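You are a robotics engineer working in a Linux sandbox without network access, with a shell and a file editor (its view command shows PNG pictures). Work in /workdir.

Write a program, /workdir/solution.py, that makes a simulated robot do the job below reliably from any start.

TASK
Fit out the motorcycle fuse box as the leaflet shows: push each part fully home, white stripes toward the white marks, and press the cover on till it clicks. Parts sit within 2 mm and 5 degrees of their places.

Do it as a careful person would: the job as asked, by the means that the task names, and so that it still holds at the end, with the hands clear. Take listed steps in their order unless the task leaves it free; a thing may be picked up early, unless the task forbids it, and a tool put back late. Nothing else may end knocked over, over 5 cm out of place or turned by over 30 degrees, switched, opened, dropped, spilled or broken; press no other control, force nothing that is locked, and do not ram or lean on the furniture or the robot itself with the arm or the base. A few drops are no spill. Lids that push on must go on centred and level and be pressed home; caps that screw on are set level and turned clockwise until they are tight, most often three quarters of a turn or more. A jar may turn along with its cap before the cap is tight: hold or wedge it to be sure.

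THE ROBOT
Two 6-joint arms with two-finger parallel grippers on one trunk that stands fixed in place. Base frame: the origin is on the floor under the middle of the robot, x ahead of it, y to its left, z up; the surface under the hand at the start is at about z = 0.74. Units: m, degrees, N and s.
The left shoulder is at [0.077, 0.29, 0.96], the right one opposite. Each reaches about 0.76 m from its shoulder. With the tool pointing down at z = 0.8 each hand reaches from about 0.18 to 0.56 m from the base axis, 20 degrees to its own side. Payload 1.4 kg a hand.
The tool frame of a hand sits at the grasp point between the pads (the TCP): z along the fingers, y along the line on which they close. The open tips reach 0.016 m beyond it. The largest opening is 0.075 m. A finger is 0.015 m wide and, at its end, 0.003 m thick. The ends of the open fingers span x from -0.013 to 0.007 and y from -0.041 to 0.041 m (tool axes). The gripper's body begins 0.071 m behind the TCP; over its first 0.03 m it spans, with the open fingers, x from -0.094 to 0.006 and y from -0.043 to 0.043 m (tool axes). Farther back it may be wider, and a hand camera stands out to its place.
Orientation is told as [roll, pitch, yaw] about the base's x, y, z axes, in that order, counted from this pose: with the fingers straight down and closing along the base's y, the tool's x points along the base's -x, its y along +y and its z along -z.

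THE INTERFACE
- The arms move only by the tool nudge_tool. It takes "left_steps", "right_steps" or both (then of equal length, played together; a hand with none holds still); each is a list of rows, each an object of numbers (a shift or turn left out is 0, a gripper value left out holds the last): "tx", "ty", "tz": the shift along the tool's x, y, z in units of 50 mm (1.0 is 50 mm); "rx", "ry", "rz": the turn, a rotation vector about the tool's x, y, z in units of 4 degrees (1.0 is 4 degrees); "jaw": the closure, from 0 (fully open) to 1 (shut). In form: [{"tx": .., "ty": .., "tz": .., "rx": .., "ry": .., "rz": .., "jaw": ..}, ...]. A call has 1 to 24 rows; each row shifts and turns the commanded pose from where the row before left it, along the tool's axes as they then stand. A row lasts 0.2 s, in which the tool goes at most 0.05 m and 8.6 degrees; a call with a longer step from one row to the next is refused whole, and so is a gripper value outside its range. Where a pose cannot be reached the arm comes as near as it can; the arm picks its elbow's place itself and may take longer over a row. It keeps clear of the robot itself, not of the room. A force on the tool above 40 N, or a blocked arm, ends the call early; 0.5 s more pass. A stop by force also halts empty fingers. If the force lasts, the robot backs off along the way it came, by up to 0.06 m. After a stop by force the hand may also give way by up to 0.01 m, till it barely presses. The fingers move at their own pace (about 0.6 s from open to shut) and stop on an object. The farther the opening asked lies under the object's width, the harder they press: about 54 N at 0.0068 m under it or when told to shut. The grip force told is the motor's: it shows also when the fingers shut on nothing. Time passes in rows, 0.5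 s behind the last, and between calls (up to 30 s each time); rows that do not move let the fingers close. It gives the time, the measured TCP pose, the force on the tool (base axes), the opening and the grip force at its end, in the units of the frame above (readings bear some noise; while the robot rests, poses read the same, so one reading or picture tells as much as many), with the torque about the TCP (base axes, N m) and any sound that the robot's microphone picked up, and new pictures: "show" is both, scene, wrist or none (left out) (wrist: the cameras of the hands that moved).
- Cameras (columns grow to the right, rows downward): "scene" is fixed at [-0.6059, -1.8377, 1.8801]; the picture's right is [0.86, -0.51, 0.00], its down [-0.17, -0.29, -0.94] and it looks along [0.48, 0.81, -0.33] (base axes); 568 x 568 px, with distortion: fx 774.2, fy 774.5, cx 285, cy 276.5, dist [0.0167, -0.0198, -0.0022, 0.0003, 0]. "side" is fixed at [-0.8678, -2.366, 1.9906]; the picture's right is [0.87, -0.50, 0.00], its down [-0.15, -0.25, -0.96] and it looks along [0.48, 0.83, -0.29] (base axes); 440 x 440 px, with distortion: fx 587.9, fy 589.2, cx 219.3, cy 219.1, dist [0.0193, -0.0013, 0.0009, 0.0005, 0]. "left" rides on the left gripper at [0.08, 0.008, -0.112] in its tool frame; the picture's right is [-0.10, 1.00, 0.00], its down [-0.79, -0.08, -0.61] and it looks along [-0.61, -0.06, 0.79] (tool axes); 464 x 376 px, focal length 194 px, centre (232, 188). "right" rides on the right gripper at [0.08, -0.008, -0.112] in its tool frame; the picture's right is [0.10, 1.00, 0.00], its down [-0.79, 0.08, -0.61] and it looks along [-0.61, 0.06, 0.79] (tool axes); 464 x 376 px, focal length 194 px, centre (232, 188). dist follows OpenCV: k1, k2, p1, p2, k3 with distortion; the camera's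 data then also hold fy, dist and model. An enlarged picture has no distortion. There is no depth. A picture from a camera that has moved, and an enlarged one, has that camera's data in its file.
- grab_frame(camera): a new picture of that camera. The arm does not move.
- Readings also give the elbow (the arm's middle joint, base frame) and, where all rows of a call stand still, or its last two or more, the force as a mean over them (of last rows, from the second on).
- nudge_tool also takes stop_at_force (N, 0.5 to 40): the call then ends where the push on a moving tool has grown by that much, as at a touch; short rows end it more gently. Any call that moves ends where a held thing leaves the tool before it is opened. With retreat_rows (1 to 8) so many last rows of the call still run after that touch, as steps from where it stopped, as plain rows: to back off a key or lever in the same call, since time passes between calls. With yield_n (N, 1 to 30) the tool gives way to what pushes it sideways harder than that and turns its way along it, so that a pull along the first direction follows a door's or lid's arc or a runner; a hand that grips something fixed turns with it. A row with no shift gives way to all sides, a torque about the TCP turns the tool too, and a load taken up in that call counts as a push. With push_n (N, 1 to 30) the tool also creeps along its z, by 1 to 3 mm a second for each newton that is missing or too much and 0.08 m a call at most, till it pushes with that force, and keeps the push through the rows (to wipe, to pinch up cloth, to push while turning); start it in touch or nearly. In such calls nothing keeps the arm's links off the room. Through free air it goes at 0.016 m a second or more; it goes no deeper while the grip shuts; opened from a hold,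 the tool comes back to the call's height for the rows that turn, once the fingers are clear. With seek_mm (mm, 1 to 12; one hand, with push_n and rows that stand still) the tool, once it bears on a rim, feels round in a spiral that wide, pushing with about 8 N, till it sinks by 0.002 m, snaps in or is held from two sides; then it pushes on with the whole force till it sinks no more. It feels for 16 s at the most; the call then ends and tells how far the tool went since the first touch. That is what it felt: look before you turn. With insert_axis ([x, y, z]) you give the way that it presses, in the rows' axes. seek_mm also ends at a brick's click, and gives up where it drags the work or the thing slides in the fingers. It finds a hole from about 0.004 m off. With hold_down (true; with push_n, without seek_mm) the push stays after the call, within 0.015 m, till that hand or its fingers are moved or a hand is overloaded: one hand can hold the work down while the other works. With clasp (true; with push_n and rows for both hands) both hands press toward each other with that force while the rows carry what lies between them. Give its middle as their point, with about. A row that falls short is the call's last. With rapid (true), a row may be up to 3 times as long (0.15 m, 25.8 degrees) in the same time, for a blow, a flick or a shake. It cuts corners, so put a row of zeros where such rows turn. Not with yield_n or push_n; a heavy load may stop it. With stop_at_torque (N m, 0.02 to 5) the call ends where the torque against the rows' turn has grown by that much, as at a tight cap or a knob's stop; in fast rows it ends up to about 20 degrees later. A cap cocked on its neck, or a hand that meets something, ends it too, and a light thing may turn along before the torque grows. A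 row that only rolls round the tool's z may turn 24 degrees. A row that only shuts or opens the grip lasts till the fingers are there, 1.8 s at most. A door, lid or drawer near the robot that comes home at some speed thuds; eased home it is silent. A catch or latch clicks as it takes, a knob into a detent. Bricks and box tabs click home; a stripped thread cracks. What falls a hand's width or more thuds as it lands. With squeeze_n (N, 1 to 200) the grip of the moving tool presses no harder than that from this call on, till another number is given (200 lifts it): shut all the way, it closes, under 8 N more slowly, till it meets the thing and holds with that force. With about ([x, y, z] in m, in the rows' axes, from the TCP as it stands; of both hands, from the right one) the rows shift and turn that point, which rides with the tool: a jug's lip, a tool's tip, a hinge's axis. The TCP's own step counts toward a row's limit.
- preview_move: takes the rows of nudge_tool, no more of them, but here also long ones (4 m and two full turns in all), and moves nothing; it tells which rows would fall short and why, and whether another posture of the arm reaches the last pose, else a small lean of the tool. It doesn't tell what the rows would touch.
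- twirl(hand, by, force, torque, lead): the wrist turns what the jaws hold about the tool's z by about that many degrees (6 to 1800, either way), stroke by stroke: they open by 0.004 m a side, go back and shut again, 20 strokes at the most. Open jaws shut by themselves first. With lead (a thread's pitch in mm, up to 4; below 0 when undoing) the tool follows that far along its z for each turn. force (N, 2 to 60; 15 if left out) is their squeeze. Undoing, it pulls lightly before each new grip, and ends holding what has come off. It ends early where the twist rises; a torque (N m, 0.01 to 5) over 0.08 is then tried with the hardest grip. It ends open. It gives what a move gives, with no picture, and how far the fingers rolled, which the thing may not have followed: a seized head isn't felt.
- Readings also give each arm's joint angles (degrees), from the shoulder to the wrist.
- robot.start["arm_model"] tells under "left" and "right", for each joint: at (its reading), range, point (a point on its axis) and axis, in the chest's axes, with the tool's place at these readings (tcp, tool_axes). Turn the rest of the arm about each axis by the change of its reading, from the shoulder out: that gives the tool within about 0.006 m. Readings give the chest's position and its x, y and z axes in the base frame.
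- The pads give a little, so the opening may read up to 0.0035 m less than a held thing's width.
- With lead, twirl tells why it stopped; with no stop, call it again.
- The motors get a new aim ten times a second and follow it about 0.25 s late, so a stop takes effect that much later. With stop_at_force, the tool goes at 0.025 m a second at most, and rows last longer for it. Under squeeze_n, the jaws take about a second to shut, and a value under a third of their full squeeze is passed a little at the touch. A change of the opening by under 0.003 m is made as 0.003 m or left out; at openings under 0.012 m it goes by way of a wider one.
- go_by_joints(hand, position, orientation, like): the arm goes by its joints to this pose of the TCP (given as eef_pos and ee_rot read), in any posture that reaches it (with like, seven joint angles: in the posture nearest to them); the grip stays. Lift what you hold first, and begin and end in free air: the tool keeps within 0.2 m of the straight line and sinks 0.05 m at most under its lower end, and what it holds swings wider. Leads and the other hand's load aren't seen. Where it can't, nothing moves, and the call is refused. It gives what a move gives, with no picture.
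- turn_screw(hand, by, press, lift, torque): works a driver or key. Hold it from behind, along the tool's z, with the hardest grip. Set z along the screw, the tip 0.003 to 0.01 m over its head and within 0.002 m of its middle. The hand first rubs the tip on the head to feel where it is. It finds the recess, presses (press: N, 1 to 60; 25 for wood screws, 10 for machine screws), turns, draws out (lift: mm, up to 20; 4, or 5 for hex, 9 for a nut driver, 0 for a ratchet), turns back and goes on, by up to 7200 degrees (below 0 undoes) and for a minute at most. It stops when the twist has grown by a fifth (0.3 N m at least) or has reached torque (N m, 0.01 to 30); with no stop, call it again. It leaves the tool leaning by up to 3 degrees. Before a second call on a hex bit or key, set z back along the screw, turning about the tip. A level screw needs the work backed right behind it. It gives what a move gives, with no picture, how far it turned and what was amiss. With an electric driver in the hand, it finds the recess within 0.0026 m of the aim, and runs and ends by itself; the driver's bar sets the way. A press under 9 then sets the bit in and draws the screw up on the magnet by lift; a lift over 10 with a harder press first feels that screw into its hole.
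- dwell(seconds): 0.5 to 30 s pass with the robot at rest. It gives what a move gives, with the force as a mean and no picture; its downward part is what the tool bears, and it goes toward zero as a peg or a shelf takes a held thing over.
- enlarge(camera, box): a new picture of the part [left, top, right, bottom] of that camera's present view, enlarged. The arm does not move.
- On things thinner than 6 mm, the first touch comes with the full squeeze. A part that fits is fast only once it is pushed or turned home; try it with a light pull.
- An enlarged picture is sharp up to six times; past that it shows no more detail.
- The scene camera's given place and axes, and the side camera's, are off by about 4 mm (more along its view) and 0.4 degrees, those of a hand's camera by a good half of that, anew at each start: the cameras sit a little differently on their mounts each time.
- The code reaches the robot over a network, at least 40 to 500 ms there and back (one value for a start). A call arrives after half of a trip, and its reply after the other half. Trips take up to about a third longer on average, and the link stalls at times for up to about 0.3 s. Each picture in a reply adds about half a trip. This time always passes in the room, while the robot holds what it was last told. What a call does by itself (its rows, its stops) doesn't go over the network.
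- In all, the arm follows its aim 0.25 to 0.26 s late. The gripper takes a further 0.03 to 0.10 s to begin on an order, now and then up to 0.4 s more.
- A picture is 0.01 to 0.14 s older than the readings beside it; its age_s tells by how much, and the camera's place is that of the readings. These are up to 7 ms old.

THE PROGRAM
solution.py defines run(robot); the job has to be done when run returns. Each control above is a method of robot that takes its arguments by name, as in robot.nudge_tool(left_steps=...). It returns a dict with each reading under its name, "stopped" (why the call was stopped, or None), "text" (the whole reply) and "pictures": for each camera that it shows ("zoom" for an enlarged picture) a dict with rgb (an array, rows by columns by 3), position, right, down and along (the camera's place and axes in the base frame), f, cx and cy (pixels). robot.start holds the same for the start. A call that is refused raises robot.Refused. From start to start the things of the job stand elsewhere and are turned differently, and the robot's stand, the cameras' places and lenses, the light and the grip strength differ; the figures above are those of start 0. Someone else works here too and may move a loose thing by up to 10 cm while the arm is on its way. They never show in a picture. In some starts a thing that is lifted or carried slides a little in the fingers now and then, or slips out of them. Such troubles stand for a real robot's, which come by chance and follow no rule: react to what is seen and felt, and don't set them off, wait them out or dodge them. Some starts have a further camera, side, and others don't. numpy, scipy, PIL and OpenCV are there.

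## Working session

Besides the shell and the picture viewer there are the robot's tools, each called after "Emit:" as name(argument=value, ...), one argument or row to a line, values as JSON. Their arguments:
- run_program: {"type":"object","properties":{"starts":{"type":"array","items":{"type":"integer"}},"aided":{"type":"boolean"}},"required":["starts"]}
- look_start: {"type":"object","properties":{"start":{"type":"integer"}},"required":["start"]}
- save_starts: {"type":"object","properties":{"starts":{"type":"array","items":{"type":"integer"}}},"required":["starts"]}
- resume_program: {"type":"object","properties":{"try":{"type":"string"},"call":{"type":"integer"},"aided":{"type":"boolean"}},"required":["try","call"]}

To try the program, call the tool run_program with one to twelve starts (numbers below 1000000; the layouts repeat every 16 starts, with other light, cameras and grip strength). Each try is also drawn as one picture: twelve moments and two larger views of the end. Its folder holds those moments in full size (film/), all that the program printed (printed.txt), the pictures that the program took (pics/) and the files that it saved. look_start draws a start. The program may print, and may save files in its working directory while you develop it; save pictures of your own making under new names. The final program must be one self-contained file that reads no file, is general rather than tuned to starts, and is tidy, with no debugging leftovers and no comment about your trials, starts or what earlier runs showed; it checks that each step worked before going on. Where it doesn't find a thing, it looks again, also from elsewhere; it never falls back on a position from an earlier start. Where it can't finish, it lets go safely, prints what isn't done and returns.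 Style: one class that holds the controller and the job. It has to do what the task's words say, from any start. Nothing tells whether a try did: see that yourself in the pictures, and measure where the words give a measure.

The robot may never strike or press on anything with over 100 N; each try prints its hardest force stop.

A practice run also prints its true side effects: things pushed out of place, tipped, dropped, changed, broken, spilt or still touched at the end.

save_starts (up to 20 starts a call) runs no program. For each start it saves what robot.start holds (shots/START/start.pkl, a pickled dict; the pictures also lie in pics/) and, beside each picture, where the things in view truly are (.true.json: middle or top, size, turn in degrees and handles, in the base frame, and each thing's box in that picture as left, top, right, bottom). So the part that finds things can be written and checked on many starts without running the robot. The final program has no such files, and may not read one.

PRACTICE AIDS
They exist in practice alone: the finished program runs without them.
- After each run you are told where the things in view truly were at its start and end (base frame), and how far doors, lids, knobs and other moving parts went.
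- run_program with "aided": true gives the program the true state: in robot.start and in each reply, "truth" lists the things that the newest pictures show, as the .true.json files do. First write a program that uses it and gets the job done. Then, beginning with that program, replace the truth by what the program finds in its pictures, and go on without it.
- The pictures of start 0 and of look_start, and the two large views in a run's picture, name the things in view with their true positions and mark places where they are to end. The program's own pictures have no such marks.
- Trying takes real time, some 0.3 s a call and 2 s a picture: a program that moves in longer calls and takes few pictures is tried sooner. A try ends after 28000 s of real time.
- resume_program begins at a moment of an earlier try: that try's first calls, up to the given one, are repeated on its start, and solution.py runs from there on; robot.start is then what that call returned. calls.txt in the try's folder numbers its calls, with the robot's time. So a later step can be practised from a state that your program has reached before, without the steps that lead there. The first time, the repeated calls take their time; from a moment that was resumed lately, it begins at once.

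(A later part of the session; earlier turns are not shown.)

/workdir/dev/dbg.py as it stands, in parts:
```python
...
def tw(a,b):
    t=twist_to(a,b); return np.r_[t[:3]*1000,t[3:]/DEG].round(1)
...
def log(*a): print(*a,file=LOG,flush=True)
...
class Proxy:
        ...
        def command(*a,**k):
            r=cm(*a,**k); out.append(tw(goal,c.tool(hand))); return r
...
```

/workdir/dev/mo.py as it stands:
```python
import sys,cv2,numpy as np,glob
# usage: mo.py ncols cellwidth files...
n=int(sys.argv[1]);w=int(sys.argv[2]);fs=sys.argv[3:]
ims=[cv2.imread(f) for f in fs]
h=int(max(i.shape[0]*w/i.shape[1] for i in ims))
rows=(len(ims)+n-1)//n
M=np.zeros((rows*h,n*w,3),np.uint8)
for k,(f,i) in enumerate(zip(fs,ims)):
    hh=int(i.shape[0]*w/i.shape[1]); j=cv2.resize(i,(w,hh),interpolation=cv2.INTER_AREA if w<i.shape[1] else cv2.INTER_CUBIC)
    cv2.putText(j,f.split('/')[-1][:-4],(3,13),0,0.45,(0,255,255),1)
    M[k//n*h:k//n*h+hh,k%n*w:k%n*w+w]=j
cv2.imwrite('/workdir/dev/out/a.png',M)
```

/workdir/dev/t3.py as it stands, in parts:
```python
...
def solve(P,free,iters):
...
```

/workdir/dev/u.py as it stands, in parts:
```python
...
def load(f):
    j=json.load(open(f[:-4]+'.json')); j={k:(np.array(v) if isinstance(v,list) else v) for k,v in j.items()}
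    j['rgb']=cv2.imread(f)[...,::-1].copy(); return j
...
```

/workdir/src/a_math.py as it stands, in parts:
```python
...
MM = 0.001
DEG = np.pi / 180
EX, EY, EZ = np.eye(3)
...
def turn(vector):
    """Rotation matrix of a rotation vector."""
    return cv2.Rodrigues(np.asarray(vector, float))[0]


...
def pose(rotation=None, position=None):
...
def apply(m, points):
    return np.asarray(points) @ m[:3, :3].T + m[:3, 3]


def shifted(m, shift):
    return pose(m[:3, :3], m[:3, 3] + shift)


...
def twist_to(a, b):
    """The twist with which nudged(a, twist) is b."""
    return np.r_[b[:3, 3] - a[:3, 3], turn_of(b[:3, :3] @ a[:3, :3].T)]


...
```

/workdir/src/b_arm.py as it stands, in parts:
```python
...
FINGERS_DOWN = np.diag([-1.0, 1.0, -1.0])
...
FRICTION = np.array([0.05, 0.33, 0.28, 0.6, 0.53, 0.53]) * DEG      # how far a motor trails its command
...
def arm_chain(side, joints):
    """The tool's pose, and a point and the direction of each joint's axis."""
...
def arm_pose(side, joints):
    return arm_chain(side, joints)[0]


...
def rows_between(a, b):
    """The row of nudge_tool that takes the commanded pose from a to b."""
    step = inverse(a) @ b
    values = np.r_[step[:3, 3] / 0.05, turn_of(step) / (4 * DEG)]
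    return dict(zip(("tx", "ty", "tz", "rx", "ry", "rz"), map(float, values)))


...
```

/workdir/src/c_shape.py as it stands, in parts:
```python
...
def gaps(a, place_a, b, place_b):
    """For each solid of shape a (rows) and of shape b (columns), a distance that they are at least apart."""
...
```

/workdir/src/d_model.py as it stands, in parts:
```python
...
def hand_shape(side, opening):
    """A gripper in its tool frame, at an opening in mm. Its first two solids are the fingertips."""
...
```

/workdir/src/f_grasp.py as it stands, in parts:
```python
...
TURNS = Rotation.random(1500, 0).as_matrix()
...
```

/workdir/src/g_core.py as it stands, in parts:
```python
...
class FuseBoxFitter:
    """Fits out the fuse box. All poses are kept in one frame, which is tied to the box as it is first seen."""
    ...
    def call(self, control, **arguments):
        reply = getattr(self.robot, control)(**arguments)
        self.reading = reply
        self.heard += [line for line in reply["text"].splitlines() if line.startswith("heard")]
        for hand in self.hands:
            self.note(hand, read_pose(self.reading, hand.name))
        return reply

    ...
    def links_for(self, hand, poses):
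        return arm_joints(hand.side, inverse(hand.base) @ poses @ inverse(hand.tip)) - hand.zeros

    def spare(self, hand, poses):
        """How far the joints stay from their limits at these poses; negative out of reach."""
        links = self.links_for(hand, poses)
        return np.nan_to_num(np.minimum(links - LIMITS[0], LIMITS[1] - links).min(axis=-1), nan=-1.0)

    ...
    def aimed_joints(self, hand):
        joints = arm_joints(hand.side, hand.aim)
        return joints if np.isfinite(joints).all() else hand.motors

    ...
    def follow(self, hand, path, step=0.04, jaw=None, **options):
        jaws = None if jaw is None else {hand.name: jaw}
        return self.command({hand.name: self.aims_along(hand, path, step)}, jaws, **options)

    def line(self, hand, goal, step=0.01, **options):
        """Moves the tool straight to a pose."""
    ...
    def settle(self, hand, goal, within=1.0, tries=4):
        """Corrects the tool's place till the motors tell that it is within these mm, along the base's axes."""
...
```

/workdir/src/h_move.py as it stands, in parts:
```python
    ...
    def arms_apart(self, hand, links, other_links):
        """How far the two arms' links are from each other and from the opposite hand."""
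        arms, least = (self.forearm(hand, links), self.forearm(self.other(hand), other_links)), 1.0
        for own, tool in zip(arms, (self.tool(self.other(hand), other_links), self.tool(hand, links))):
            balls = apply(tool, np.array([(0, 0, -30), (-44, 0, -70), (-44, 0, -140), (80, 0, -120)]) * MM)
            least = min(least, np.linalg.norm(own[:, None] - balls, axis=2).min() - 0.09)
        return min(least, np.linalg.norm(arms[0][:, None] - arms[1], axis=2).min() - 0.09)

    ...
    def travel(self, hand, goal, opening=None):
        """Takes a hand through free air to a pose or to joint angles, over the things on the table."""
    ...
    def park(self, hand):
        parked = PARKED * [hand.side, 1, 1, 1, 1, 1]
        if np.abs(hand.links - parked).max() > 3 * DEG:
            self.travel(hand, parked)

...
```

Emit:
run_program(
  starts=[1],
)

```text
start 1: the program ran to its end; ended at 417 s after 267 calls; force stops 0; side effects: none; picture: runs/020_start1/film.png
truly, at the start (base frame, m): red blade fuse middle [0.494, 0.194, 0.742], turned -45.0 degrees; green blade fuse middle [0.436, 0.206, 0.742], turned 146.0 degrees; blue blade fuse middle [0.435, 0.034, 0.742], turned -157.0 degrees; orange blade fuse middle [0.393, 0.008, 0.742], turned -108.0 degrees; yellow blade fuse middle [0.326, 0.086, 0.742], turned -91.0 degrees; purple blade fuse middle [0.588, 0.494, 0.742], turned -82.0 degrees; black relay middle [0.686, -0.206, 0.754], turned 66.0 degrees; black relay middle [0.689, 0.013, 0.754], turned -58.0 degrees; black relay middle [0.376, -0.327, 0.754], turned -136.0 degrees; flasher can middle [0.32, 0.161, 0.755], turned -173.0 degrees; ignition module middle [0.59, -0.25, 0.772], turned -90.0 degrees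; brown diode middle [0.38, 0.358, 0.746], turned -161.0 degrees; clear fuse cover middle [0.356, -0.097, 0.752], turned -126.0 degrees; relay holder middle [0.545, -0.25, 0.748], turned -90.0 degrees; fuse holder middle [0.535, 0.31, 0.748], turned -90.0 degrees
truly, at the end (base frame, m): red blade fuse middle [0.494, 0.194, 0.742], turned -45.0 degrees; green blade fuse middle [0.436, 0.206, 0.742], turned 146.0 degrees; blue blade fuse middle [0.435, 0.034, 0.742], turned -157.0 degrees; orange blade fuse middle [0.393, 0.008, 0.742], turned -108.0 degrees; yellow blade fuse middle [0.326, 0.086, 0.742], turned -91.0 degrees; purple blade fuse middle [0.588, 0.494, 0.742], turned -82.0 degrees; black relay middle [0.686, -0.206, 0.754], turned 66.0 degrees; black relay middle [0.689, 0.013, 0.754], turned -58.0 degrees; black relay middle [0.376, -0.327, 0.754], turned -136.0 degrees; flasher can middle [0.32, 0.161, 0.755], turned -173.0 degrees; ignition module middle [0.59, -0.25, 0.772], turned -90.0 degrees; brown diode middle [0.38, 0.358, 0.746], turned -161.0 degrees; clear fuse cover middle [0.356, -0.097, 0.752], turned -126.0 degrees; fuse holder middle [0.535, 0.31, 0.748], turned -90.0 degrees; leaflet middle [0.831, 0.135, 0.873], turned -88.0 degrees; relay holder middle [0.545, -0.25, 0.748], turned -90.0 degrees
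```

```bash
cd /workdir && cat > dev/t23.py <<'E'
import pickle,sys,numpy as np,cv2
D=pickle.load(open(sys.argv[1],'rb')); im=np.full((800,1200,3),255,np.uint8)
for j,o in D.items():
    x0,y0=j%3*400+200,j//3*400+200; s=130 if j<3 else 80
    cv2.line(im,(x0-190,y0+190),(x0+190,y0-190),(200,200,200)); P=np.c_[x0+o[:,j]*s,y0-o[:,6+j]*s].astype(np.int32)
    cv2.polylines(im,[P],False,(255,0,0)); [cv2.circle(im,tuple(map(int,p)),3,(0,0,255) if 10<=k<30 else (0,160,0),-1) for k,p in enumerate(P)]
    cv2.putText(im,'J%d'%(j+1),(x0-180,y0-170),0,0.7,(0,0,0),2)
cv2.imwrite('dev/out/a.png',im)
E
python3 dev/t23.py runs/020_start1/log.pkl
```

```text
(no output)
```

View /workdir/dev/out/a.png

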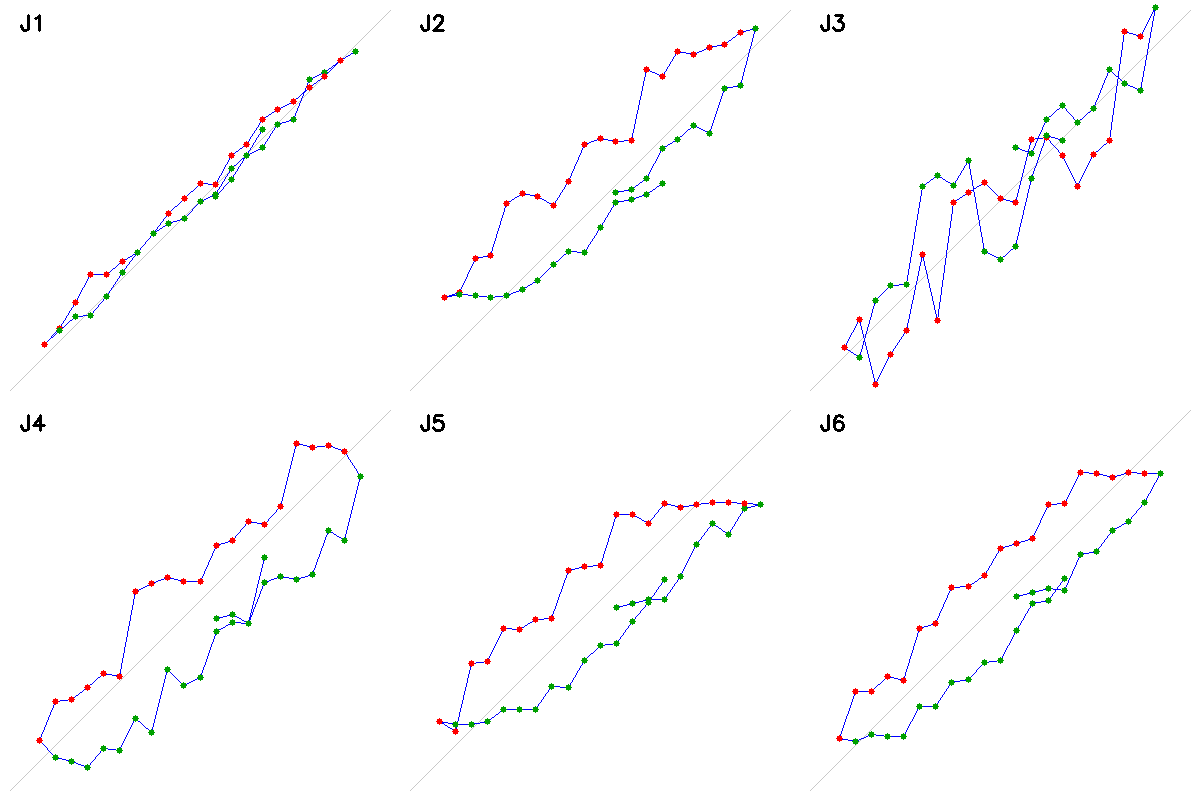

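```bash
cd /workdir && python3 - <<'E'
import pickle,numpy as np
np.set_printoptions(precision=2,suppress=True,linewidth=200)
D=pickle.load(open('runs/020_start1/log.pkl','rb'))
for j,o in D.items():
    e=o[:,6:]-o[:,:6]; print(j,'sd of step in err',np.diff(e,axis=0).std(0),'range',np.ptp(e,axis=0))
o=D[2]; print((o[:22,6:]-o[:22,:6]).T)
o=D[4]; print((o[:22,6:]-o[:22,:6]).T)
E
```

```text
0 sd of step in err [0.07 0.07 0.21 0.09 0.06 0.05] range [0.37 0.49 1.12 0.42 0.26 0.26]
1 sd of step in err [0.06 0.14 0.3  0.12 0.07 0.06] range [0.31 1.05 1.04 0.57 0.28 0.19]
2 sd of step in err [0.05 0.06 0.33 0.1  0.06 0.05] range [0.24 0.51 1.2  0.69 0.18 0.16]
3 sd of step in err [0.04 0.08 0.46 0.32 0.05 0.04] range [0.2  0.42 1.85 1.98 0.13 0.12]
4 sd of step in err [0.07 0.06 0.25 0.12 0.22 0.04] range [0.19 0.39 1.77 0.47 1.68 0.13]
5 sd of step in err [0.07 0.07 0.22 0.11 0.07 0.19] range [0.23 0.31 0.99 0.4  0.42 1.51]
[[-0.03  0.01  0.06  0.03  0.08 -0.03 -0.05 -0.07 -0.02 -0.06 -0.05 -0.03 -0.02 -0.03 -0.01 -0.03 -0.04 -0.04  0.03  0.07 -0.08 -0.02]
 [-0.27 -0.21 -0.27 -0.29 -0.16 -0.2  -0.25 -0.2  -0.16 -0.14 -0.1  -0.16 -0.   -0.01  0.04  0.12  0.05 -0.01  0.04  0.   -0.   -0.04]
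 [ 0.29  0.12  0.26  0.25 -0.   -0.02  0.17 -0.06 -0.24  0.28  0.18  0.33 -0.39 -0.37 -0.5  -0.14  0.12  0.23 -0.14  0.01  0.25  0.3 ]
 [-0.05 -0.05 -0.2  -0.24 -0.01 -0.07 -0.22 -0.29 -0.19 -0.1  -0.05 -0.11 -0.03 -0.15  0.08  0.31  0.15  0.08  0.18  0.13  0.08 -0.03]
 [-0.13 -0.1  -0.23 -0.11 -0.14 -0.13 -0.12 -0.16 -0.24 -0.11 -0.17 -0.09 -0.14 -0.14 -0.09 -0.13 -0.08 -0.13 -0.12 -0.23 -0.11 -0.1 ]
 [ 0.1   0.05  0.15  0.11  0.09  0.08  0.11  0.13  0.15  0.06  0.11  0.06  0.09  0.15  0.08  0.06  0.07  0.12  0.12  0.16  0.1   0.14]]
[[-0.02 -0.03 -0.05 -0.03 -0.01 -0.06 -0.06  0.02 -0.09  0.01 -0.02 -0.04 -0.14 -0.1  -0.11 -0.13  0.02 -0.11 -0.11  0.   -0.07 -0.15]
 [ 0.04  0.11  0.08  0.05  0.12  0.01  0.11  0.06 -0.11 -0.12 -0.09 -0.06 -0.07 -0.05  0.01 -0.04  0.02  0.02  0.02  0.13  0.15  0.16]
 [-0.32  0.35  0.41  0.44 -0.08  0.27  0.05  0.08  0.69  0.89  0.77  0.72  0.61  0.38  0.02  0.13 -0.53 -0.59 -0.59 -0.81 -0.79 -0.88]
 [-0.21 -0.01 -0.12 -0.13  0.01 -0.04 -0.04 -0.07 -0.13 -0.07  0.03  0.05 -0.17  0.02 -0.03 -0.18  0.06  0.06  0.06  0.1   0.05  0.22]
 [-0.3  -0.44 -0.59 -0.8  -0.7  -0.51 -0.44 -0.78 -0.65 -0.81 -0.59 -0.38 -0.18 -0.01  0.16  0.41  0.36  0.67  0.87  0.43  0.62  0.77]
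 [ 0.14  0.1   0.11  0.13  0.16  0.05  0.08  0.17  0.12  0.13  0.1   0.09  0.1   0.14  0.08  0.09  0.15  0.06  0.06  0.1   0.12  0.12]]
```

```bash
cd /workdir && cat > dev/e14.py <<'E'
def run(robot):
    c=FuseBoxFitter(robot); h=c.hands[0]; D={}
    for k in c.hands: c.park(k)
    for M in (pose(turn(-37*DEG*EY)@FINGERS_DOWN,(0.56,0.05,0.88)),pose(FINGERS_DOWN,(0.40,0.2,0.82))):
        c.travel(h,M); q=c.aimed_joints(h).copy()
        for name,j,d,rows,still,opt in (('zero',5,0,2,2,{}),('j6',5,0.2,2,2,{}),('j6 still',5,0.2,2,12,{}),('j6 tiny',5,0.001,2,2,{}),('j6 slow',5,0.2,10,2,{}),('j6 1row',5,0.2,1,0,{}),('j6 big',5,3,2,2,{}),('j1',0,0.1,2,2,{}),('force',5,0.2,2,2,dict(stop_at_force=25)),('dwell',0,0,0,0,{})):
            out=[]
            for k in range(10):
                a=q.copy(); q[j]+=(-1)**k*d*DEG
                if rows: c.command({h.name:[arm_pose(h.side,a+(q-a)*(i+1)/rows) for i in range(rows)]},still=still,**opt)
                else: c.call('dwell',seconds=1.0)
                out.append((h.motors-q)/DEG)
            out=np.array(out); print('%-9s'%name,out[:,2],'sd',out.std(0)[[0,1,3]])
E
./mk dev/dbg.py dev/e14.py
```

```text
(no output)
```

Emit:
run_program(
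  starts=[1],
)

```text
start 1: the program ran to its end; ended at 384 s after 204 calls; force stops 0; side effects: none; picture: runs/021_start1/film.png
truly, at the start (base frame, m): red blade fuse middle [0.494, 0.194, 0.742], turned -45.0 degrees; green blade fuse middle [0.436, 0.206, 0.742], turned 146.0 degrees; blue blade fuse middle [0.435, 0.034, 0.742], turned -157.0 degrees; orange blade fuse middle [0.393, 0.008, 0.742], turned -108.0 degrees; yellow blade fuse middle [0.326, 0.086, 0.742], turned -91.0 degrees; purple blade fuse middle [0.588, 0.494, 0.742], turned -82.0 degrees; black relay middle [0.686, -0.206, 0.754], turned 66.0 degrees; black relay middle [0.689, 0.013, 0.754], turned -58.0 degrees; black relay middle [0.376, -0.327, 0.754], turned -136.0 degrees; flasher can middle [0.32, 0.161, 0.755], turned -173.0 degrees; ignition module middle [0.59, -0.25, 0.772], turned -90.0 degrees; brown diode middle [0.38, 0.358, 0.746], turned -161.0 degrees; clear fuse cover middle [0.356, -0.097, 0.752], turned -126.0 degrees; relay holder middle [0.545, -0.25, 0.748], turned -90.0 degrees; fuse holder middle [0.535, 0.31, 0.748], turned -90.0 degrees
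truly, at the end (base frame, m): red blade fuse middle [0.494, 0.194, 0.742], turned -45.0 degrees; green blade fuse middle [0.436, 0.206, 0.742], turned 146.0 degrees; blue blade fuse middle [0.435, 0.034, 0.742], turned -157.0 degrees; orange blade fuse middle [0.393, 0.008, 0.742], turned -108.0 degrees; yellow blade fuse middle [0.326, 0.086, 0.742], turned -91.0 degrees; purple blade fuse middle [0.588, 0.494, 0.742], turned -82.0 degrees; black relay middle [0.686, -0.206, 0.754], turned 66.0 degrees; black relay middle [0.689, 0.013, 0.754], turned -58.0 degrees; black relay middle [0.376, -0.327, 0.754], turned -136.0 degrees; flasher can middle [0.32, 0.161, 0.755], turned -173.0 degrees; ignition module middle [0.59, -0.25, 0.772], turned -90.0 degrees; brown diode middle [0.38, 0.358, 0.746], turned -161.0 degrees; clear fuse cover middle [0.356, -0.097, 0.752], turned -126.0 degrees; fuse holder middle [0.535, 0.31, 0.748], turned -90.0 degrees; relay holder middle [0.545, -0.25, 0.748], turned -90.0 degrees; leaflet middle [0.831, 0.135, 0.873], turned -88.0 degrees
zero      [0.81 0.78 0.78 0.76 0.76 0.73 0.73 0.75 0.76 0.66] sd [0.01 0.03 0.02]
j6        [0.49 -0.12 -0.17 -0.35 -0.34 -0.34 -0.32 -0.36 -0.35 -0.48] sd [0.03 0.16 0.05]
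j6 still  [-0.32 -0.24 -0.31 -0.28 -0.39 -0.43 -0.39 -0.35 -0.28 -0.32] sd [0.04 0.03 0.08]
j6 tiny   [-0.33 -0.4 -0.4 -0.4 -0.44 -0.43 -0.43 -0.43 -0.43 -0.43] sd [0 0.02 0.01]
j6 slow   [-0.15 -0.4 -0.33 -0.29 -0.32 -0.38 -0.49 -0.4 -0.43 -0.15] sd [0.03 0.02 0.07]
j6 1row   [-0.11 0.04 -0.16 -0.22 -0.24 -0.24 -0.24 -0.3 -0.12 -0.12] sd [0.04 0.04 0.07]
j6 big    [0.05 0.27 0.57 -0.05 -0.16 -0.01 0.63 -0.02 -0.07 -0.15] sd [0.06 0.05 0.17]
j1        [-0.13 -0.13 -0.02 0.03 0.1 0.03 -0.14 -0.2 -0.23 -0.36] sd [0.04 0.04 0.09]
force     [-0.37 -0.33 -0.25 -0.25 -0.17 -0.18 -0.18 -0.34 -0.27 -0.23] sd [0.03 0.02 0.1]
dwell     [-0.24 -0.28 -0.31 -0.33 -0.33 -0.33 -0.33 -0.33 -0.33 -0.37] sd [0 0.01 0.02]
zero      [0.09 0.08 0.07 0.19 0.18 0.18 0.17 0.17 0.14 0.14] sd [0.01 0.06 0.04]
j6        [0.12 0.11 0.1 0.24 0.31 0.31 0.33 0.33 0.36 0.39] sd [0.04 0.09 0.03]
j6 still  [0.43 0.45 0.27 0.19 0.11 0.2 0.42 0.14 -0.07 -0.1] sd [0.05 0.05 0.11]
j6 tiny   [-0.13 -0.14 -0.14 -0.14 -0.14 -0.13 -0.13 -0.13 -0.13 -0.12] sd [0 0.01 0.01]
j6 slow   [-0.11 -0.15 -0.22 -0.22 -0.02 -0.36 -0.21 -0.23 -0.24 -0.11] sd [0.02 0.04 0.06]
j6 1row   [-0.11 -0.11 -0.11 -0.11 -0.24 -0.21 -0.21 -0.21 -0.21 -0.21] sd [0 0.04 0.06]
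j6 big    [0.21 -0.1 0.25 -0.17 0.27 0.06 0.01 0 0.07 0.11] sd [0.11 0.04 0.05]
j1        [0.14 0.18 0.18 0.18 0.21 0.21 0.22 0.25 0.24 0.27] sd [0.05 0.02 0.02]
force     [0.11 0.06 0.04 0.05 0.02 0.11 0.11 0.07 0.07 -0.18] sd [0.03 0.04 0.06]
dwell     [-0.1 -0.14 -0.18 -0.22 -0.22 -0.24 -0.24 -0.25 -0.24 -0.24] sd [0.01 0.03 0.03]
```

```bash
cd /workdir && cat > dev/e14.py <<'E'
def run(robot):
    c=FuseBoxFitter(robot); h=c.hands[0]; rng=np.random.default_rng(1)
    for k in c.hands: c.park(k)
    def slopes():
        tool,points,axes=arm_chain(h.side,h.links+h.zeros); return np.cross(axes,tool[:3,3]-points).T
    def old(goal): c.settle(h,goal,(0.01,0.01,0.01),1)
    def lin(goal): c.line(h,goal)
    def sel(goal,w,wz,gain):
        J=slopes()*np.array([1,1,wz])[:,None]*w; miss=twist_to(c.tool(h),goal)[:3]*(1,1,wz)
        return gain*w*np.linalg.solve(J.T@J+0.002*np.eye(6),J.T@miss)
    def wrist(goal): c.follow(h,[h.links+sel(goal,np.array([1,0.5,0,1,0.0,0]),0.3,0.9)])
    def j12(goal):
        ch=sel(goal,np.array([1,0,1,0,0,0.]),0.3,0.6); j=c.aimed_joints(h); c.command({h.name:[arm_pose(h.side,j+ch*s) for s in (0.5,1)]})
    def dith(goal,n=12,A=3):
        q=c.aimed_joints(h); st=c.__dict__
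        if st.get('g') is not goal: q=c.links_for(h,goal); c.g=goal
        else: q=q+0.5*(c.links_for(h,goal)-h.links)
        c.command({h.name:[arm_pose(h.side,q)]+[arm_pose(h.side,q+FRICTION*[0,1,0,1,1,1]*a*(-1)**i) for i,a in enumerate(np.linspace(A,0.5,n))]+[arm_pose(h.side,q)]},still=2)
    for M in (pose(turn(-37*DEG*EY)@FINGERS_DOWN,(0.56,0.05,0.88)),pose(FINGERS_DOWN,(0.40,0.2,0.82))):
        c.travel(h,M)
        for f in (old,lin,wrist,j12,dith):
            E=[]
            for k in range(4):
                goal=shifted(M,rng.normal(0,2*MM,3)); c.line(h,shifted(goal,8*MM*EZ)); c.line(h,goal)
                for i in range(7): f(goal); E.append(tw(goal,c.tool(h)))
            E=np.array(E); print(f.__name__,np.sqrt((E**2).mean(0)),'hit',((np.abs(E[:,:2])<0.7).all(1)&(np.abs(E[:,2])<2)).mean().round(2))
        for name,step,kw in (('fast',0.01,{}),('slow',0.001,{}),('sf',0.002,dict(stop_at_force=25))):
            E=[]
            for k in range(8):
                c.line(h,shifted(M,8*MM*EZ)); c.line(h,M); t=c.tool(h); c.line(h,shifted(t,-4*MM*EZ),step,**kw); E.append(tw(t,c.tool(h))[:3])
            print(name,np.mean(E,0),np.std(E,0))
E
./mk dev/dbg.py dev/e14.py
```

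```text
(no output)
```

Emit:
run_program(
  starts=[1],
)

```text
start 1: the program ran to its end; ended at 988 s after 508 calls; force stops 0; side effects: none; picture: runs/022_start1/film.png
truly, at the start (base frame, m): red blade fuse middle [0.494, 0.194, 0.742], turned -45.0 degrees; green blade fuse middle [0.436, 0.206, 0.742], turned 146.0 degrees; blue blade fuse middle [0.435, 0.034, 0.742], turned -157.0 degrees; orange blade fuse middle [0.393, 0.008, 0.742], turned -108.0 degrees; yellow blade fuse middle [0.326, 0.086, 0.742], turned -91.0 degrees; purple blade fuse middle [0.588, 0.494, 0.742], turned -82.0 degrees; black relay middle [0.686, -0.206, 0.754], turned 66.0 degrees; black relay middle [0.689, 0.013, 0.754], turned -58.0 degrees; black relay middle [0.376, -0.327, 0.754], turned -136.0 degrees; flasher can middle [0.32, 0.161, 0.755], turned -173.0 degrees; ignition module middle [0.59, -0.25, 0.772], turned -90.0 degrees; brown diode middle [0.38, 0.358, 0.746], turned -161.0 degrees; clear fuse cover middle [0.356, -0.097, 0.752], turned -126.0 degrees; relay holder middle [0.545, -0.25, 0.748], turned -90.0 degrees; fuse holder middle [0.535, 0.31, 0.748], turned -90.0 degrees
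truly, at the end (base frame, m): red blade fuse middle [0.494, 0.194, 0.742], turned -45.0 degrees; green blade fuse middle [0.436, 0.206, 0.742], turned 146.0 degrees; blue blade fuse middle [0.435, 0.034, 0.742], turned -157.0 degrees; orange blade fuse middle [0.393, 0.008, 0.742], turned -108.0 degrees; yellow blade fuse middle [0.326, 0.086, 0.742], turned -91.0 degrees; purple blade fuse middle [0.588, 0.494, 0.742], turned -82.0 degrees; black relay middle [0.686, -0.206, 0.754], turned 66.0 degrees; black relay middle [0.689, 0.013, 0.754], turned -58.0 degrees; black relay middle [0.376, -0.327, 0.754], turned -136.0 degrees; flasher can middle [0.32, 0.161, 0.755], turned -173.0 degrees; ignition module middle [0.59, -0.25, 0.772], turned -90.0 degrees; brown diode middle [0.38, 0.358, 0.746], turned -161.0 degrees; clear fuse cover middle [0.356, -0.097, 0.752], turned -126.0 degrees; fuse holder middle [0.535, 0.31, 0.748], turned -90.0 degrees; relay holder middle [0.545, -0.25, 0.748], turned -90.0 degrees; leaflet middle [0.831, 0.135, 0.873], turned -88.0 degrees
old [1.29 0.81 2 0.16 0.26 0.11] hit 0.29
lin [1.35 0.92 2.16 0.18 0.34 0.1] hit 0.21
wrist [0.93 0.51 1.33 0.15 0.26 0.15] hit 0.64
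j12 [0.98 0.63 1.7 0.18 0.25 0.12] hit 0.5
dith [1.56 1.15 2.45 0.25 0.35 0.08] hit 0.14
fast [-0.49 0.25 -5.22] [0.68 0.55 2.09]
slow [-0.76 0.53 -6.45] [1.1 0.66 1.47]
sf [-0.84 0.46 -6.04] [0.82 0.61 1.48]
old [0.8 0.48 1.03 0.05 0.22 0.25] hit 0.5
lin [1.22 0.49 0.81 0.05 0.18 0.2] hit 0.32
wrist [0.7 0.59 0.97 0.13 0.43 0.16] hit 0.46
j12 [0.71 0.53 0.87 0.08 0.15 0.21] hit 0.46
dith [1.3 0.85 1.6 0.14 0.19 0.09] hit 0.21
fast [-0.81 0.09 -7.34] [0.06 0.25 0.33]
slow [-0.21 0.04 -7.88] [0.6 0.17 0.56]
sf [-0.35 -0.01 -7.95] [0.54 0.22 0.6]
```

```bash
cd /workdir && cat > dev/e15.py <<'E'
def run(robot):
    c=FuseBoxFitter(robot); L,R=c.hands; rng=np.random.default_rng(1); D=[]
    for k in c.hands: c.park(k)
    for n in range(7):
        while 1:
            M=pose(TURNS[rng.integers(1500)],(0.42,0,0.9))
            if c.spare(L,M)>0.15 and M[2,2]<0.1: break
        c.travel(L,M,0.02); ql=c.aimed_joints(L); q0=c.aimed_joints(R)
        for k in range(36):
            while 1:
                N=pose(TURNS[rng.integers(1500)],M[:3,3]+rng.normal(0,0.01 if k%2 else 0.07,3))
                if c.spare(R,N)>0.1: break
            q=c.links_for(R,N); Q=[q0+(q-q0)*s for s in np.r_[np.linspace(0,0.6,9),np.linspace(0.625,1,16)]]; P=[arm_pose(-1,a) for a in Q]
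            try: t=robot.preview_move(right_steps=[rows_between(a,b) for a,b in zip(P,P[1:])])['text']
            except robot.Refused as e: t='REFUSED '+str(e)
            D.append((ql,np.array(Q[1:]),t))
    pickle.dump(D,open('log.pkl','wb'))
    for d in D[:4]: print(d[2][:420])
E
./mk dev/dbg.py dev/e15.py
```

```text
(no output)
```

Emit:
run_program(
  starts=[1],
)

```text
start 1: the program ran to its end; ended at 95 s after 262 calls; force stops 0; side effects: none; picture: runs/023_start1/film.png
truly, at the start (base frame, m): red blade fuse middle [0.494, 0.194, 0.742], turned -45.0 degrees; green blade fuse middle [0.436, 0.206, 0.742], turned 146.0 degrees; blue blade fuse middle [0.435, 0.034, 0.742], turned -157.0 degrees; orange blade fuse middle [0.393, 0.008, 0.742], turned -108.0 degrees; yellow blade fuse middle [0.326, 0.086, 0.742], turned -91.0 degrees; purple blade fuse middle [0.588, 0.494, 0.742], turned -82.0 degrees; black relay middle [0.686, -0.206, 0.754], turned 66.0 degrees; black relay middle [0.689, 0.013, 0.754], turned -58.0 degrees; black relay middle [0.376, -0.327, 0.754], turned -136.0 degrees; flasher can middle [0.32, 0.161, 0.755], turned -173.0 degrees; ignition module middle [0.59, -0.25, 0.772], turned -90.0 degrees; brown diode middle [0.38, 0.358, 0.746], turned -161.0 degrees; clear fuse cover middle [0.356, -0.097, 0.752], turned -126.0 degrees; relay holder middle [0.545, -0.25, 0.748], turned -90.0 degrees; fuse holder middle [0.535, 0.31, 0.748], turned -90.0 degrees
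truly, at the end (base frame, m): red blade fuse middle [0.494, 0.194, 0.742], turned -45.0 degrees; green blade fuse middle [0.436, 0.206, 0.742], turned 146.0 degrees; blue blade fuse middle [0.435, 0.034, 0.742], turned -157.0 degrees; orange blade fuse middle [0.393, 0.008, 0.742], turned -108.0 degrees; yellow blade fuse middle [0.326, 0.086, 0.742], turned -91.0 degrees; purple blade fuse middle [0.588, 0.494, 0.742], turned -82.0 degrees; black relay middle [0.686, -0.206, 0.754], turned 66.0 degrees; black relay middle [0.689, 0.013, 0.754], turned -58.0 degrees; black relay middle [0.376, -0.327, 0.754], turned -136.0 degrees; flasher can middle [0.32, 0.161, 0.755], turned -173.0 degrees; ignition module middle [0.59, -0.25, 0.772], turned -90.0 degrees; brown diode middle [0.38, 0.358, 0.746], turned -161.0 degrees; clear fuse cover middle [0.356, -0.097, 0.752], turned -126.0 degrees; relay holder middle [0.545, -0.25, 0.748], turned -90.0 degrees; fuse holder middle [0.535, 0.31, 0.748], turned -90.0 degrees; leaflet middle [0.831, 0.135, 0.873], turned -88.0 degrees
right hand would fall short: row 18, 19, 20, 21, 22, 23, 24 (row 18: the arm would meet the other arm; short by 0.004 m and 1.0 degrees; another posture of the arm reaches the last pose)
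right hand would fall short: row 10, 11, 12, 13, 14, 15, 16, 17, 18, 19, 20, 21, 22, 23, 24 (row 10: the arm would meet the other arm; short by 0.004 m and 1.0 degrees; no clear posture reaches the last pose from here)
right hand would fall short: row 8, 9, 10, 11, 12, 13, 14, 15, 16, 17, 18, 19, 20, 21, 22, 23, 24 (row 8: the arm would meet the other arm; short by 0.018 m and 5.0 degrees; no clear posture reaches the last pose from here; it does with the tool turned by [2.0, -12.0, 8.0] degrees about the base axes)
every row is in reach
```

```bash
cd /workdir && cat > dev/t24.py <<'E'
from mock import *
import re
np.set_printoptions(precision=0,suppress=True,linewidth=200)
c=FuseBoxFitter(Fake); L,R=c.hands; D=pickle.load(open('runs/023_start1/log.pkl','rb')); ok=[];bad=[]
def met(ql,q):
    g=gaps(hand_shape(1,20),arm_pose(1,ql),hand_shape(-1,75),arm_pose(-1,q)); L.links=ql
    return 1000*np.array([c.arms_apart(R,q,ql),g[:2,:2].min(),g[:6,:6].min(),min(g[:6,6:].min(),g[6:,:6].min()),g[6:,6:].min()])
B=[]
for ql,Q,t in D:
    m=re.search(r'\(row (\d+): ([^;]*); short by ([\d.]+)',t)
    if not m:
        if 'every' in t: ok.append(met(ql,Q[-1]))
        continue
    k=int(m[1])-1
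    if 'other arm' not in m[2]: print(m[2]); continue
    ok.append(met(ql,Q[k-1])); step=np.linalg.norm(arm_pose(-1,Q[k])[:3,3]-arm_pose(-1,Q[k-1])[:3,3]); s=np.clip(1-float(m[3])/step,0,1)
    q=Q[k-1]+s*(Q[k]-Q[k-1]); bad.append(np.r_[met(ql,Q[k]),met(ql,q)]); B.append((ql,q,Q[k-1],Q[k]))
bad=np.array(bad); ok=np.array(ok); print(len(ok),len(bad)); pickle.dump(B,open('dev/out/meet.pkl','wb'))
print(bad[np.argsort(-bad[:,[0,3,4]].min(1))][:25]); print('ok',ok[np.argsort(ok[:,1:].min(1))][:12])
E
OMP_NUM_THREADS=1 python3 dev/t24.py
```

```text
the arm would meet the robot's body
251 148
[[ 60. 203.  94.  55.  51.  68. 209.  98.  63.  58.]
 [ 51. 170. 118.  70.  62.  54. 174. 121.  73.  65.]
 [ 47. 128.  82.  67.  58.  58. 142.  95.  79.  71.]
 [ 54. 164. 108.  59.  46.  60. 172. 116.  68.  54.]
 [ 45. 188. 119.  62.  42.  54. 197. 123.  71.  52.]
 [ 36. 119.  71.  54.  46.  48. 132.  83.  66.  58.]
 [ 36. 110.  63.  48.  39.  49. 125.  78.  62.  51.]
 [ 59. 189.  80.  49.  34.  69. 198.  91.  58.  42.]
 [ 33. 189. 114.  51.  43.  42. 195. 119.  60.  51.]
 [ 44.  93.  51.  39.  31.  47.  95.  54.  42.  34.]
 [ 40.  99.  53.  39.  31.  44. 104.  57.  43.  35.]
 [ 30. 169.  77.  55.  37.  40. 177.  85.  64.  47.]
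 [ 28. 137. 121. 103.  62.  31. 141. 124. 106.  65.]
 [ 31. 145.  53.  32.  24.  35. 149.  57.  35.  27.]
 [ 72.  -8.  -8.  24.  23.  75.  -6.  -6.  24.  27.]
 [ 23. 112.  50.  32.  24.  37. 127.  64.  47.  38.]
 [ 23. 142.  89.  35.  22.  31. 146.  92.  42.  29.]
 [ 64.   7.   6.  21.  29.  71.  11.  11.  28.  30.]
 [ 28.  67.  34.  21.  49.  37.  71.  40.  26.  56.]
 [ 35. 132.  39.  31.  21.  37. 135.  42.  34.  23.]
 [ 33.  79.  38.  29.  20.  35.  86.  44.  35.  26.]
 [ 20. 209. 111.  83.  52.  29. 221. 116. 100.  63.]
 [ 29.  77.  36.  28.  19.  35.  85.  44.  35.  26.]
 [ 19. 175.  75.  53.  30.  40. 191.  92.  70.  51.]
 [ 19. 162. 117.  81.  48.  27. 173. 127.  93.  59.]]
ok [[ 14.  16. -11. -40. -76.]
 [  1.  22. -11. -38. -61.]
 [  9.  22. -10. -44. -59.]
 [ 15.   6. -11. -57. -56.]
 [ 24.  78.  -6. -33. -57.]
 [ -4.  23.  -7. -32. -55.]
 [ 19.  14.  -7. -54. -40.]
 [ 35.   5. -16. -50. -52.]
 [  5.  30. -31. -46. -52.]
 [ 37.  -1.  -7. -39. -51.]
 [ 24.  -4. -22. -47. -48.]
 [ 42.  -2. -24. -46. -28.]]
```

```bash
cd /workdir && cat > dev/t25.py <<'E'
from mock import *
import re
np.set_printoptions(precision=0,suppress=True,linewidth=200)
D=pickle.load(open('runs/023_start1/log.pkl','rb')); B=pickle.load(open('dev/out/meet.pkl','rb')); OK=[]
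for ql,Q,t in D:
    m=re.search(r'\(row (\d+): ',t); k=int(m[1])-1 if m else 24
    OK+=[(ql,q) for q in Q[max(0,k-6):k]]
def segs(s,q):
    T,P,A=arm_chain(s,q); f=lambda *p: apply(T,np.array(p)*MM)
    S={'upper':(P[1],P[2]),'fore':(P[2],P[3]),'wrist':(P[3],P[4]),'J5-tcp':(P[4],T[:3,3]),'motor':(P[4],f(-44,0,-70)),'back':(f(0,0,-166),f(0,0,-70)),'fing':(f(0,0,-70),f(0,0,0)),'cam':(f(80,8*s,-112),)*2,'J5':(P[4],P[4]),'J4':(P[3],P[3]),'tcp':(T[:3,3],)*2}
    return list(S),np.array([np.linspace(a,b,14) for a,b in S.values()])
def dist(ql,q):
    n,a=segs(1,ql); _,b=segs(-1,q); d=np.linalg.norm(a[:,None,:,None]-b[None,:,None],axis=-1).min((2,3))*1000; return n,np.minimum(d,d.T)
n=dist(*OK[0])[0]; O=np.array([dist(*o)[1] for o in OK]); X=np.array([dist(b[0],b[1])[1] for b in B]); lo=O.min(0)
left=np.ones(len(X),bool)
for _ in range(9):
    hit=(X<lo+7)&left[:,None,None]; cnt=hit.sum(0); i,j=np.unravel_index(cnt.argmax(),cnt.shape); print(n[i],n[j],round(lo[i,j]),cnt[i,j],np.sort(X[hit[:,i,j],i,j])[::3]); left&=~hit[:,i,j]
print(left.sum()); print(n); print(lo); pickle.dump((OK,B),open('dev/out/meet2.pkl','wb'))
E
OMP_NUM_THREADS=1 python3 dev/t25.py
```

```text
J4 J4 92 7 [92. 94. 96.]
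fore cam 68 4 [68. 72.]
upper J5-tcp 169 3 [171.]
wrist J5-tcp 56 3 [51.]
fore wrist 71 2 [70.]
wrist cam 54 2 [46.]
J5-tcp cam 12 2 [10.]
fore back 78 1 [75.]
motor motor 21 1 [25.]
123
['upper', 'fore', 'wrist', 'J5-tcp', 'motor', 'back', 'fing', 'cam', 'J5', 'J4', 'tcp']
[[233. 102. 110. 169. 169. 166. 220. 216. 169. 110. 255.]
 [102.  69.  71.  81.  80.  78.  91.  68.  81.  71.  91.]
 [110.  71.  81.  56.  80.  70.  56.  54.  81.  81.  56.]
 [169.  81.  56.   3.  23.   7.   2.  12.  56.  81.   3.]
 [169.  80.  80.  23.  21.  39.  19.   8.  82.  80.  25.]
 [166.  78.  70.   7.  39.  34.   9.  14.  71.  78.   9.]
 [220.  91.  56.   2.  19.   9.   1.  15.  56.  91.   2.]
 [216.  68.  54.  12.   8.  14.  15.  46.  54.  68.  16.]
 [169.  81.  81.  56.  82.  71.  56.  54.  99.  81.  56.]
 [110.  71.  81.  81.  80.  78.  91.  68.  81.  92.  91.]
 [255.  91.  56.   3.  25.   9.   2.  16.  56.  91.   5.]]
```

```bash
cd /workdir && cat > dev/t26.py <<'E'
from mock import *
OK,B=pickle.load(open('dev/out/meet2.pkl','rb')); c=FuseBoxFitter(Fake); L,R=c.hands
def sc(ql,q):
    g=gaps(hand_shape(1,20),arm_pose(1,ql),hand_shape(-1,75),arm_pose(-1,q)); return min(c.arms_apart(R,q,ql),g.min())
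B.sort(key=lambda b:-sc(b[0],b[1])); im=np.full((900,1600,3),255,np.uint8)
for n,(ql,q,_,_) in enumerate(B[:12]):
    mid=(arm_pose(1,ql)[:3,3]+arm_pose(-1,q)[:3,3])/2
    for v,ax in enumerate(((1,0),(1,2))):
        o=np.array([(n%3*2+v)*266+133,n//3*225+112])
        for s,qq,col in ((1,ql,(255,0,0)),(-1,q,(0,0,255))):
            T,P,A=arm_chain(s,qq); pr=lambda p:(o+((p-mid-(-0.05,0,0.05))[:,ax])*(-330,-330)).astype(np.int32)
            cv2.polylines(im,[pr(P[2:])],False,col,2)
            for so in hand_shape(s,20 if s>0 else 75).solids: cv2.polylines(im,[cv2.convexHull(pr(apply(T,so.points)))],True,col,1)
cv2.imwrite('dev/out/a.png',im)
E
OMP_NUM_THREADS=1 python3 dev/t26.py
```

```text
(no output)
```

View /workdir/dev/out/a.png

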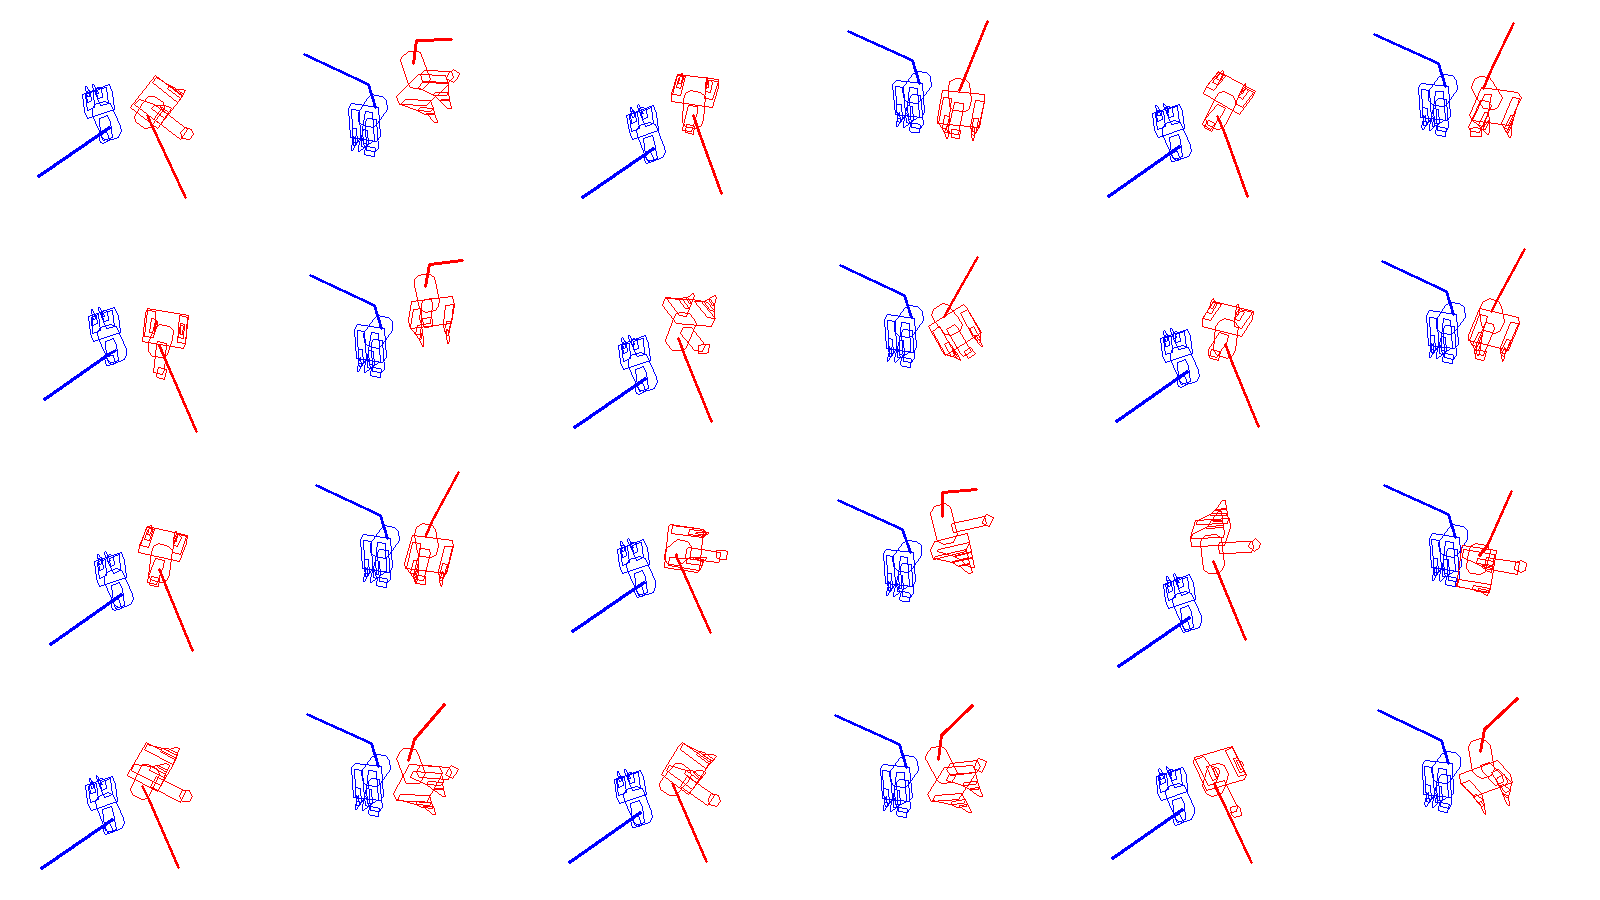

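```bash
cd /workdir && cat >> dev/t25.py <<'E'
G=[]
for ql,_,_ in D:
    if not any(np.allclose(ql,g) for g in G): G.append(ql)
gid=lambda ql:[np.allclose(ql,g) for g in G].index(True)
go=np.array([gid(o[0]) for o in OK]); gx=np.array([gid(b[0]) for b in B])
for g in range(7):
    print(g,(G[g]/DEG),(gx==g).sum(),'motor-motor',np.percentile(X[gx==g,4,4],[0,25,50,75,100]),'back',np.percentile(X[gx==g,5,5],[0,25,50,75,100]),'okmin',O[go==g,4,4].min(),O[go==g,5,5].min())
E
OMP_NUM_THREADS=1 python3 dev/t25.py | tail -7
```

```text
0 [-55.  35.  -1.  35.  59. -58.] 27 motor-motor [ 25. 115. 130. 144. 234.] back [ 63. 118. 133. 169. 210.] okmin 22.441076994125424 49.92970602531026
1 [-20.  39.  10.  13. -56. -71.] 4 motor-motor [ 80. 101. 108. 110. 113.] back [ 80.  91. 102. 111. 115.] okmin 81.1228718756078 54.823633149199125
2 [-60.  61. -33.  66.  69.   6.] 31 motor-motor [ 51. 117. 142. 174. 229.] back [ 90. 138. 153. 196. 226.] okmin 54.47139504173252 57.88838320623788
3 [-55.  35.   0.  35.  59. -58.] 32 motor-motor [ 25. 115. 131. 138. 227.] back [ 55. 100. 125. 143. 209.] okmin 24.076590426015244 55.89840415760101
4 [-60.  35.  26. -15.  55. 104.] 19 motor-motor [ 84.  99. 116. 130. 206.] back [ 44.  86.  98. 147. 169.] okmin 60.76013964409629 33.993965699304084
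5 [-47.  33.  -8.  45.   8.  47.] 29 motor-motor [ 63.  94. 108. 121. 142.] back [ 78. 128. 144. 179. 229.] okmin 43.63795392654073 69.99642931161038
6 [-25.  23.  28. -10. -57.  52.] 6 motor-motor [ 59.  69.  95. 117. 123.] back [ 64.  90. 113. 134. 173.] okmin 20.500289617266848 64.4305776342102
```

```bash
cd /workdir && cat > dev/t27.py <<'E'
from mock import *
from scipy.optimize import least_squares
np.set_printoptions(precision=0,suppress=True,linewidth=200)
OK,B=pickle.load(open('dev/out/meet2.pkl','rb')); D=pickle.load(open('runs/023_start1/log.pkl','rb'))
g=D[0][0]; T=arm_pose(1,g); print(T[:3,3]*1000,arm_chain(1,g)[1][2:5]*1000)
for ql,Q,t in D[:14]:
    import re
    m=re.search(r'row ([\d, ]+) \(row (\d+): ([^;]*); short by ([\d.]+)',t); k=int(m[2])-1 if m else 23
    U,P,_=arm_chain(-1,Q[k]); print(m and (m[1][-9:],m[2],m[4]),U[:3,3]*1000,P[4]*1000,P[3]*1000,Q[k]/DEG)
E
OMP_NUM_THREADS=1 python3 dev/t27.py; python3 dev/mo.py 4 400 runs/023_start1/film/0{1,2,3,5}*
```

```text
[421.  -2. 900.] [[ 158.  159. 1176.]
 [ 293.  -34. 1087.]
 [ 308.  -56. 1018.]]
('2, 23, 24', '18', '0.004') [480. -91. 833.] [ 358. -162.  932.] [ 298. -190.  965.] [ 25.  29.  48. -51.  16. -50.]
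('2, 23, 24', '10', '0.004') [ 505. -212.  883.] [ 399. -169. 1012.] [ 350. -188. 1064.] [ 21.  19.  30.  -5. -37.  38.]
('2, 23, 24', '8', '0.018') [ 451. -239.  918.] [ 390. -132. 1038.] [ 368. -143. 1108.] [ 27.  21.  16.  34. -37. -39.]
None [415.   9. 889.] [ 385. -158.  916.] [ 320. -186.  940.] [ 24.  37.  42. -61.  70. -96.]
('24', '24', '0.015') [419. -87. 878.] [ 346. -171. 1010.] [ 308. -188. 1071.] [  24.   11.   39.    6.   30. -102.]
('2, 23, 24', '8', '0.021') [ 450. -229.  940.] [ 459. -177. 1104.] [ 460. -177. 1178.] [ 17.  34. -19.  77. -29.  62.]
None [ 473. -115.  918.] [ 455. -252. 1020.] [ 407. -258. 1076.] [ 7. 25. 19.  6. 48. 19.]
('2, 23, 24', '9', '0.013') [ 449. -201.  953.] [ 450. -215. 1125.] [ 442. -217. 1198.] [ 12.  27. -13.  70.  -9.  67.]
('2, 23, 24', '17', '0.01') [ 509. -108.  911.] [ 421. -114. 1058.] [ 376. -137. 1112.] [ 27.  22.  13.  12. -16.  14.]
('2, 23, 24', '22', '0.007') [449. -38. 876.] [ 402. -172.  973.] [ 352. -191. 1024.] [ 20.  25.  33. -14.  25.  80.]
('2, 23, 24', '19', '0.011') [544.  68. 921.] [503. -96. 950.] [ 436. -127.  958.] [ 25.  51.   4. -49.  37.  66.]
('2, 23, 24', '22', '0.01') [426. -30. 893.] [ 400.  -55. 1061.] [ 383.  -68. 1132.] [ 36.  30.  -3.  47.  16. -71.]
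('2, 23, 24', '13', '0.003') [ 465. -194.  904.] [ 327. -179. 1005.] [ 267. -206. 1041.] [ 24.   7.  53. -31. -14. -44.]
('2, 23, 24', '15', '0.013') [ 449. -135.  911.] [ 374. -159. 1064.] [ 341. -174. 1128.] [ 24.  11.  23.  26. -17.  81.]
```

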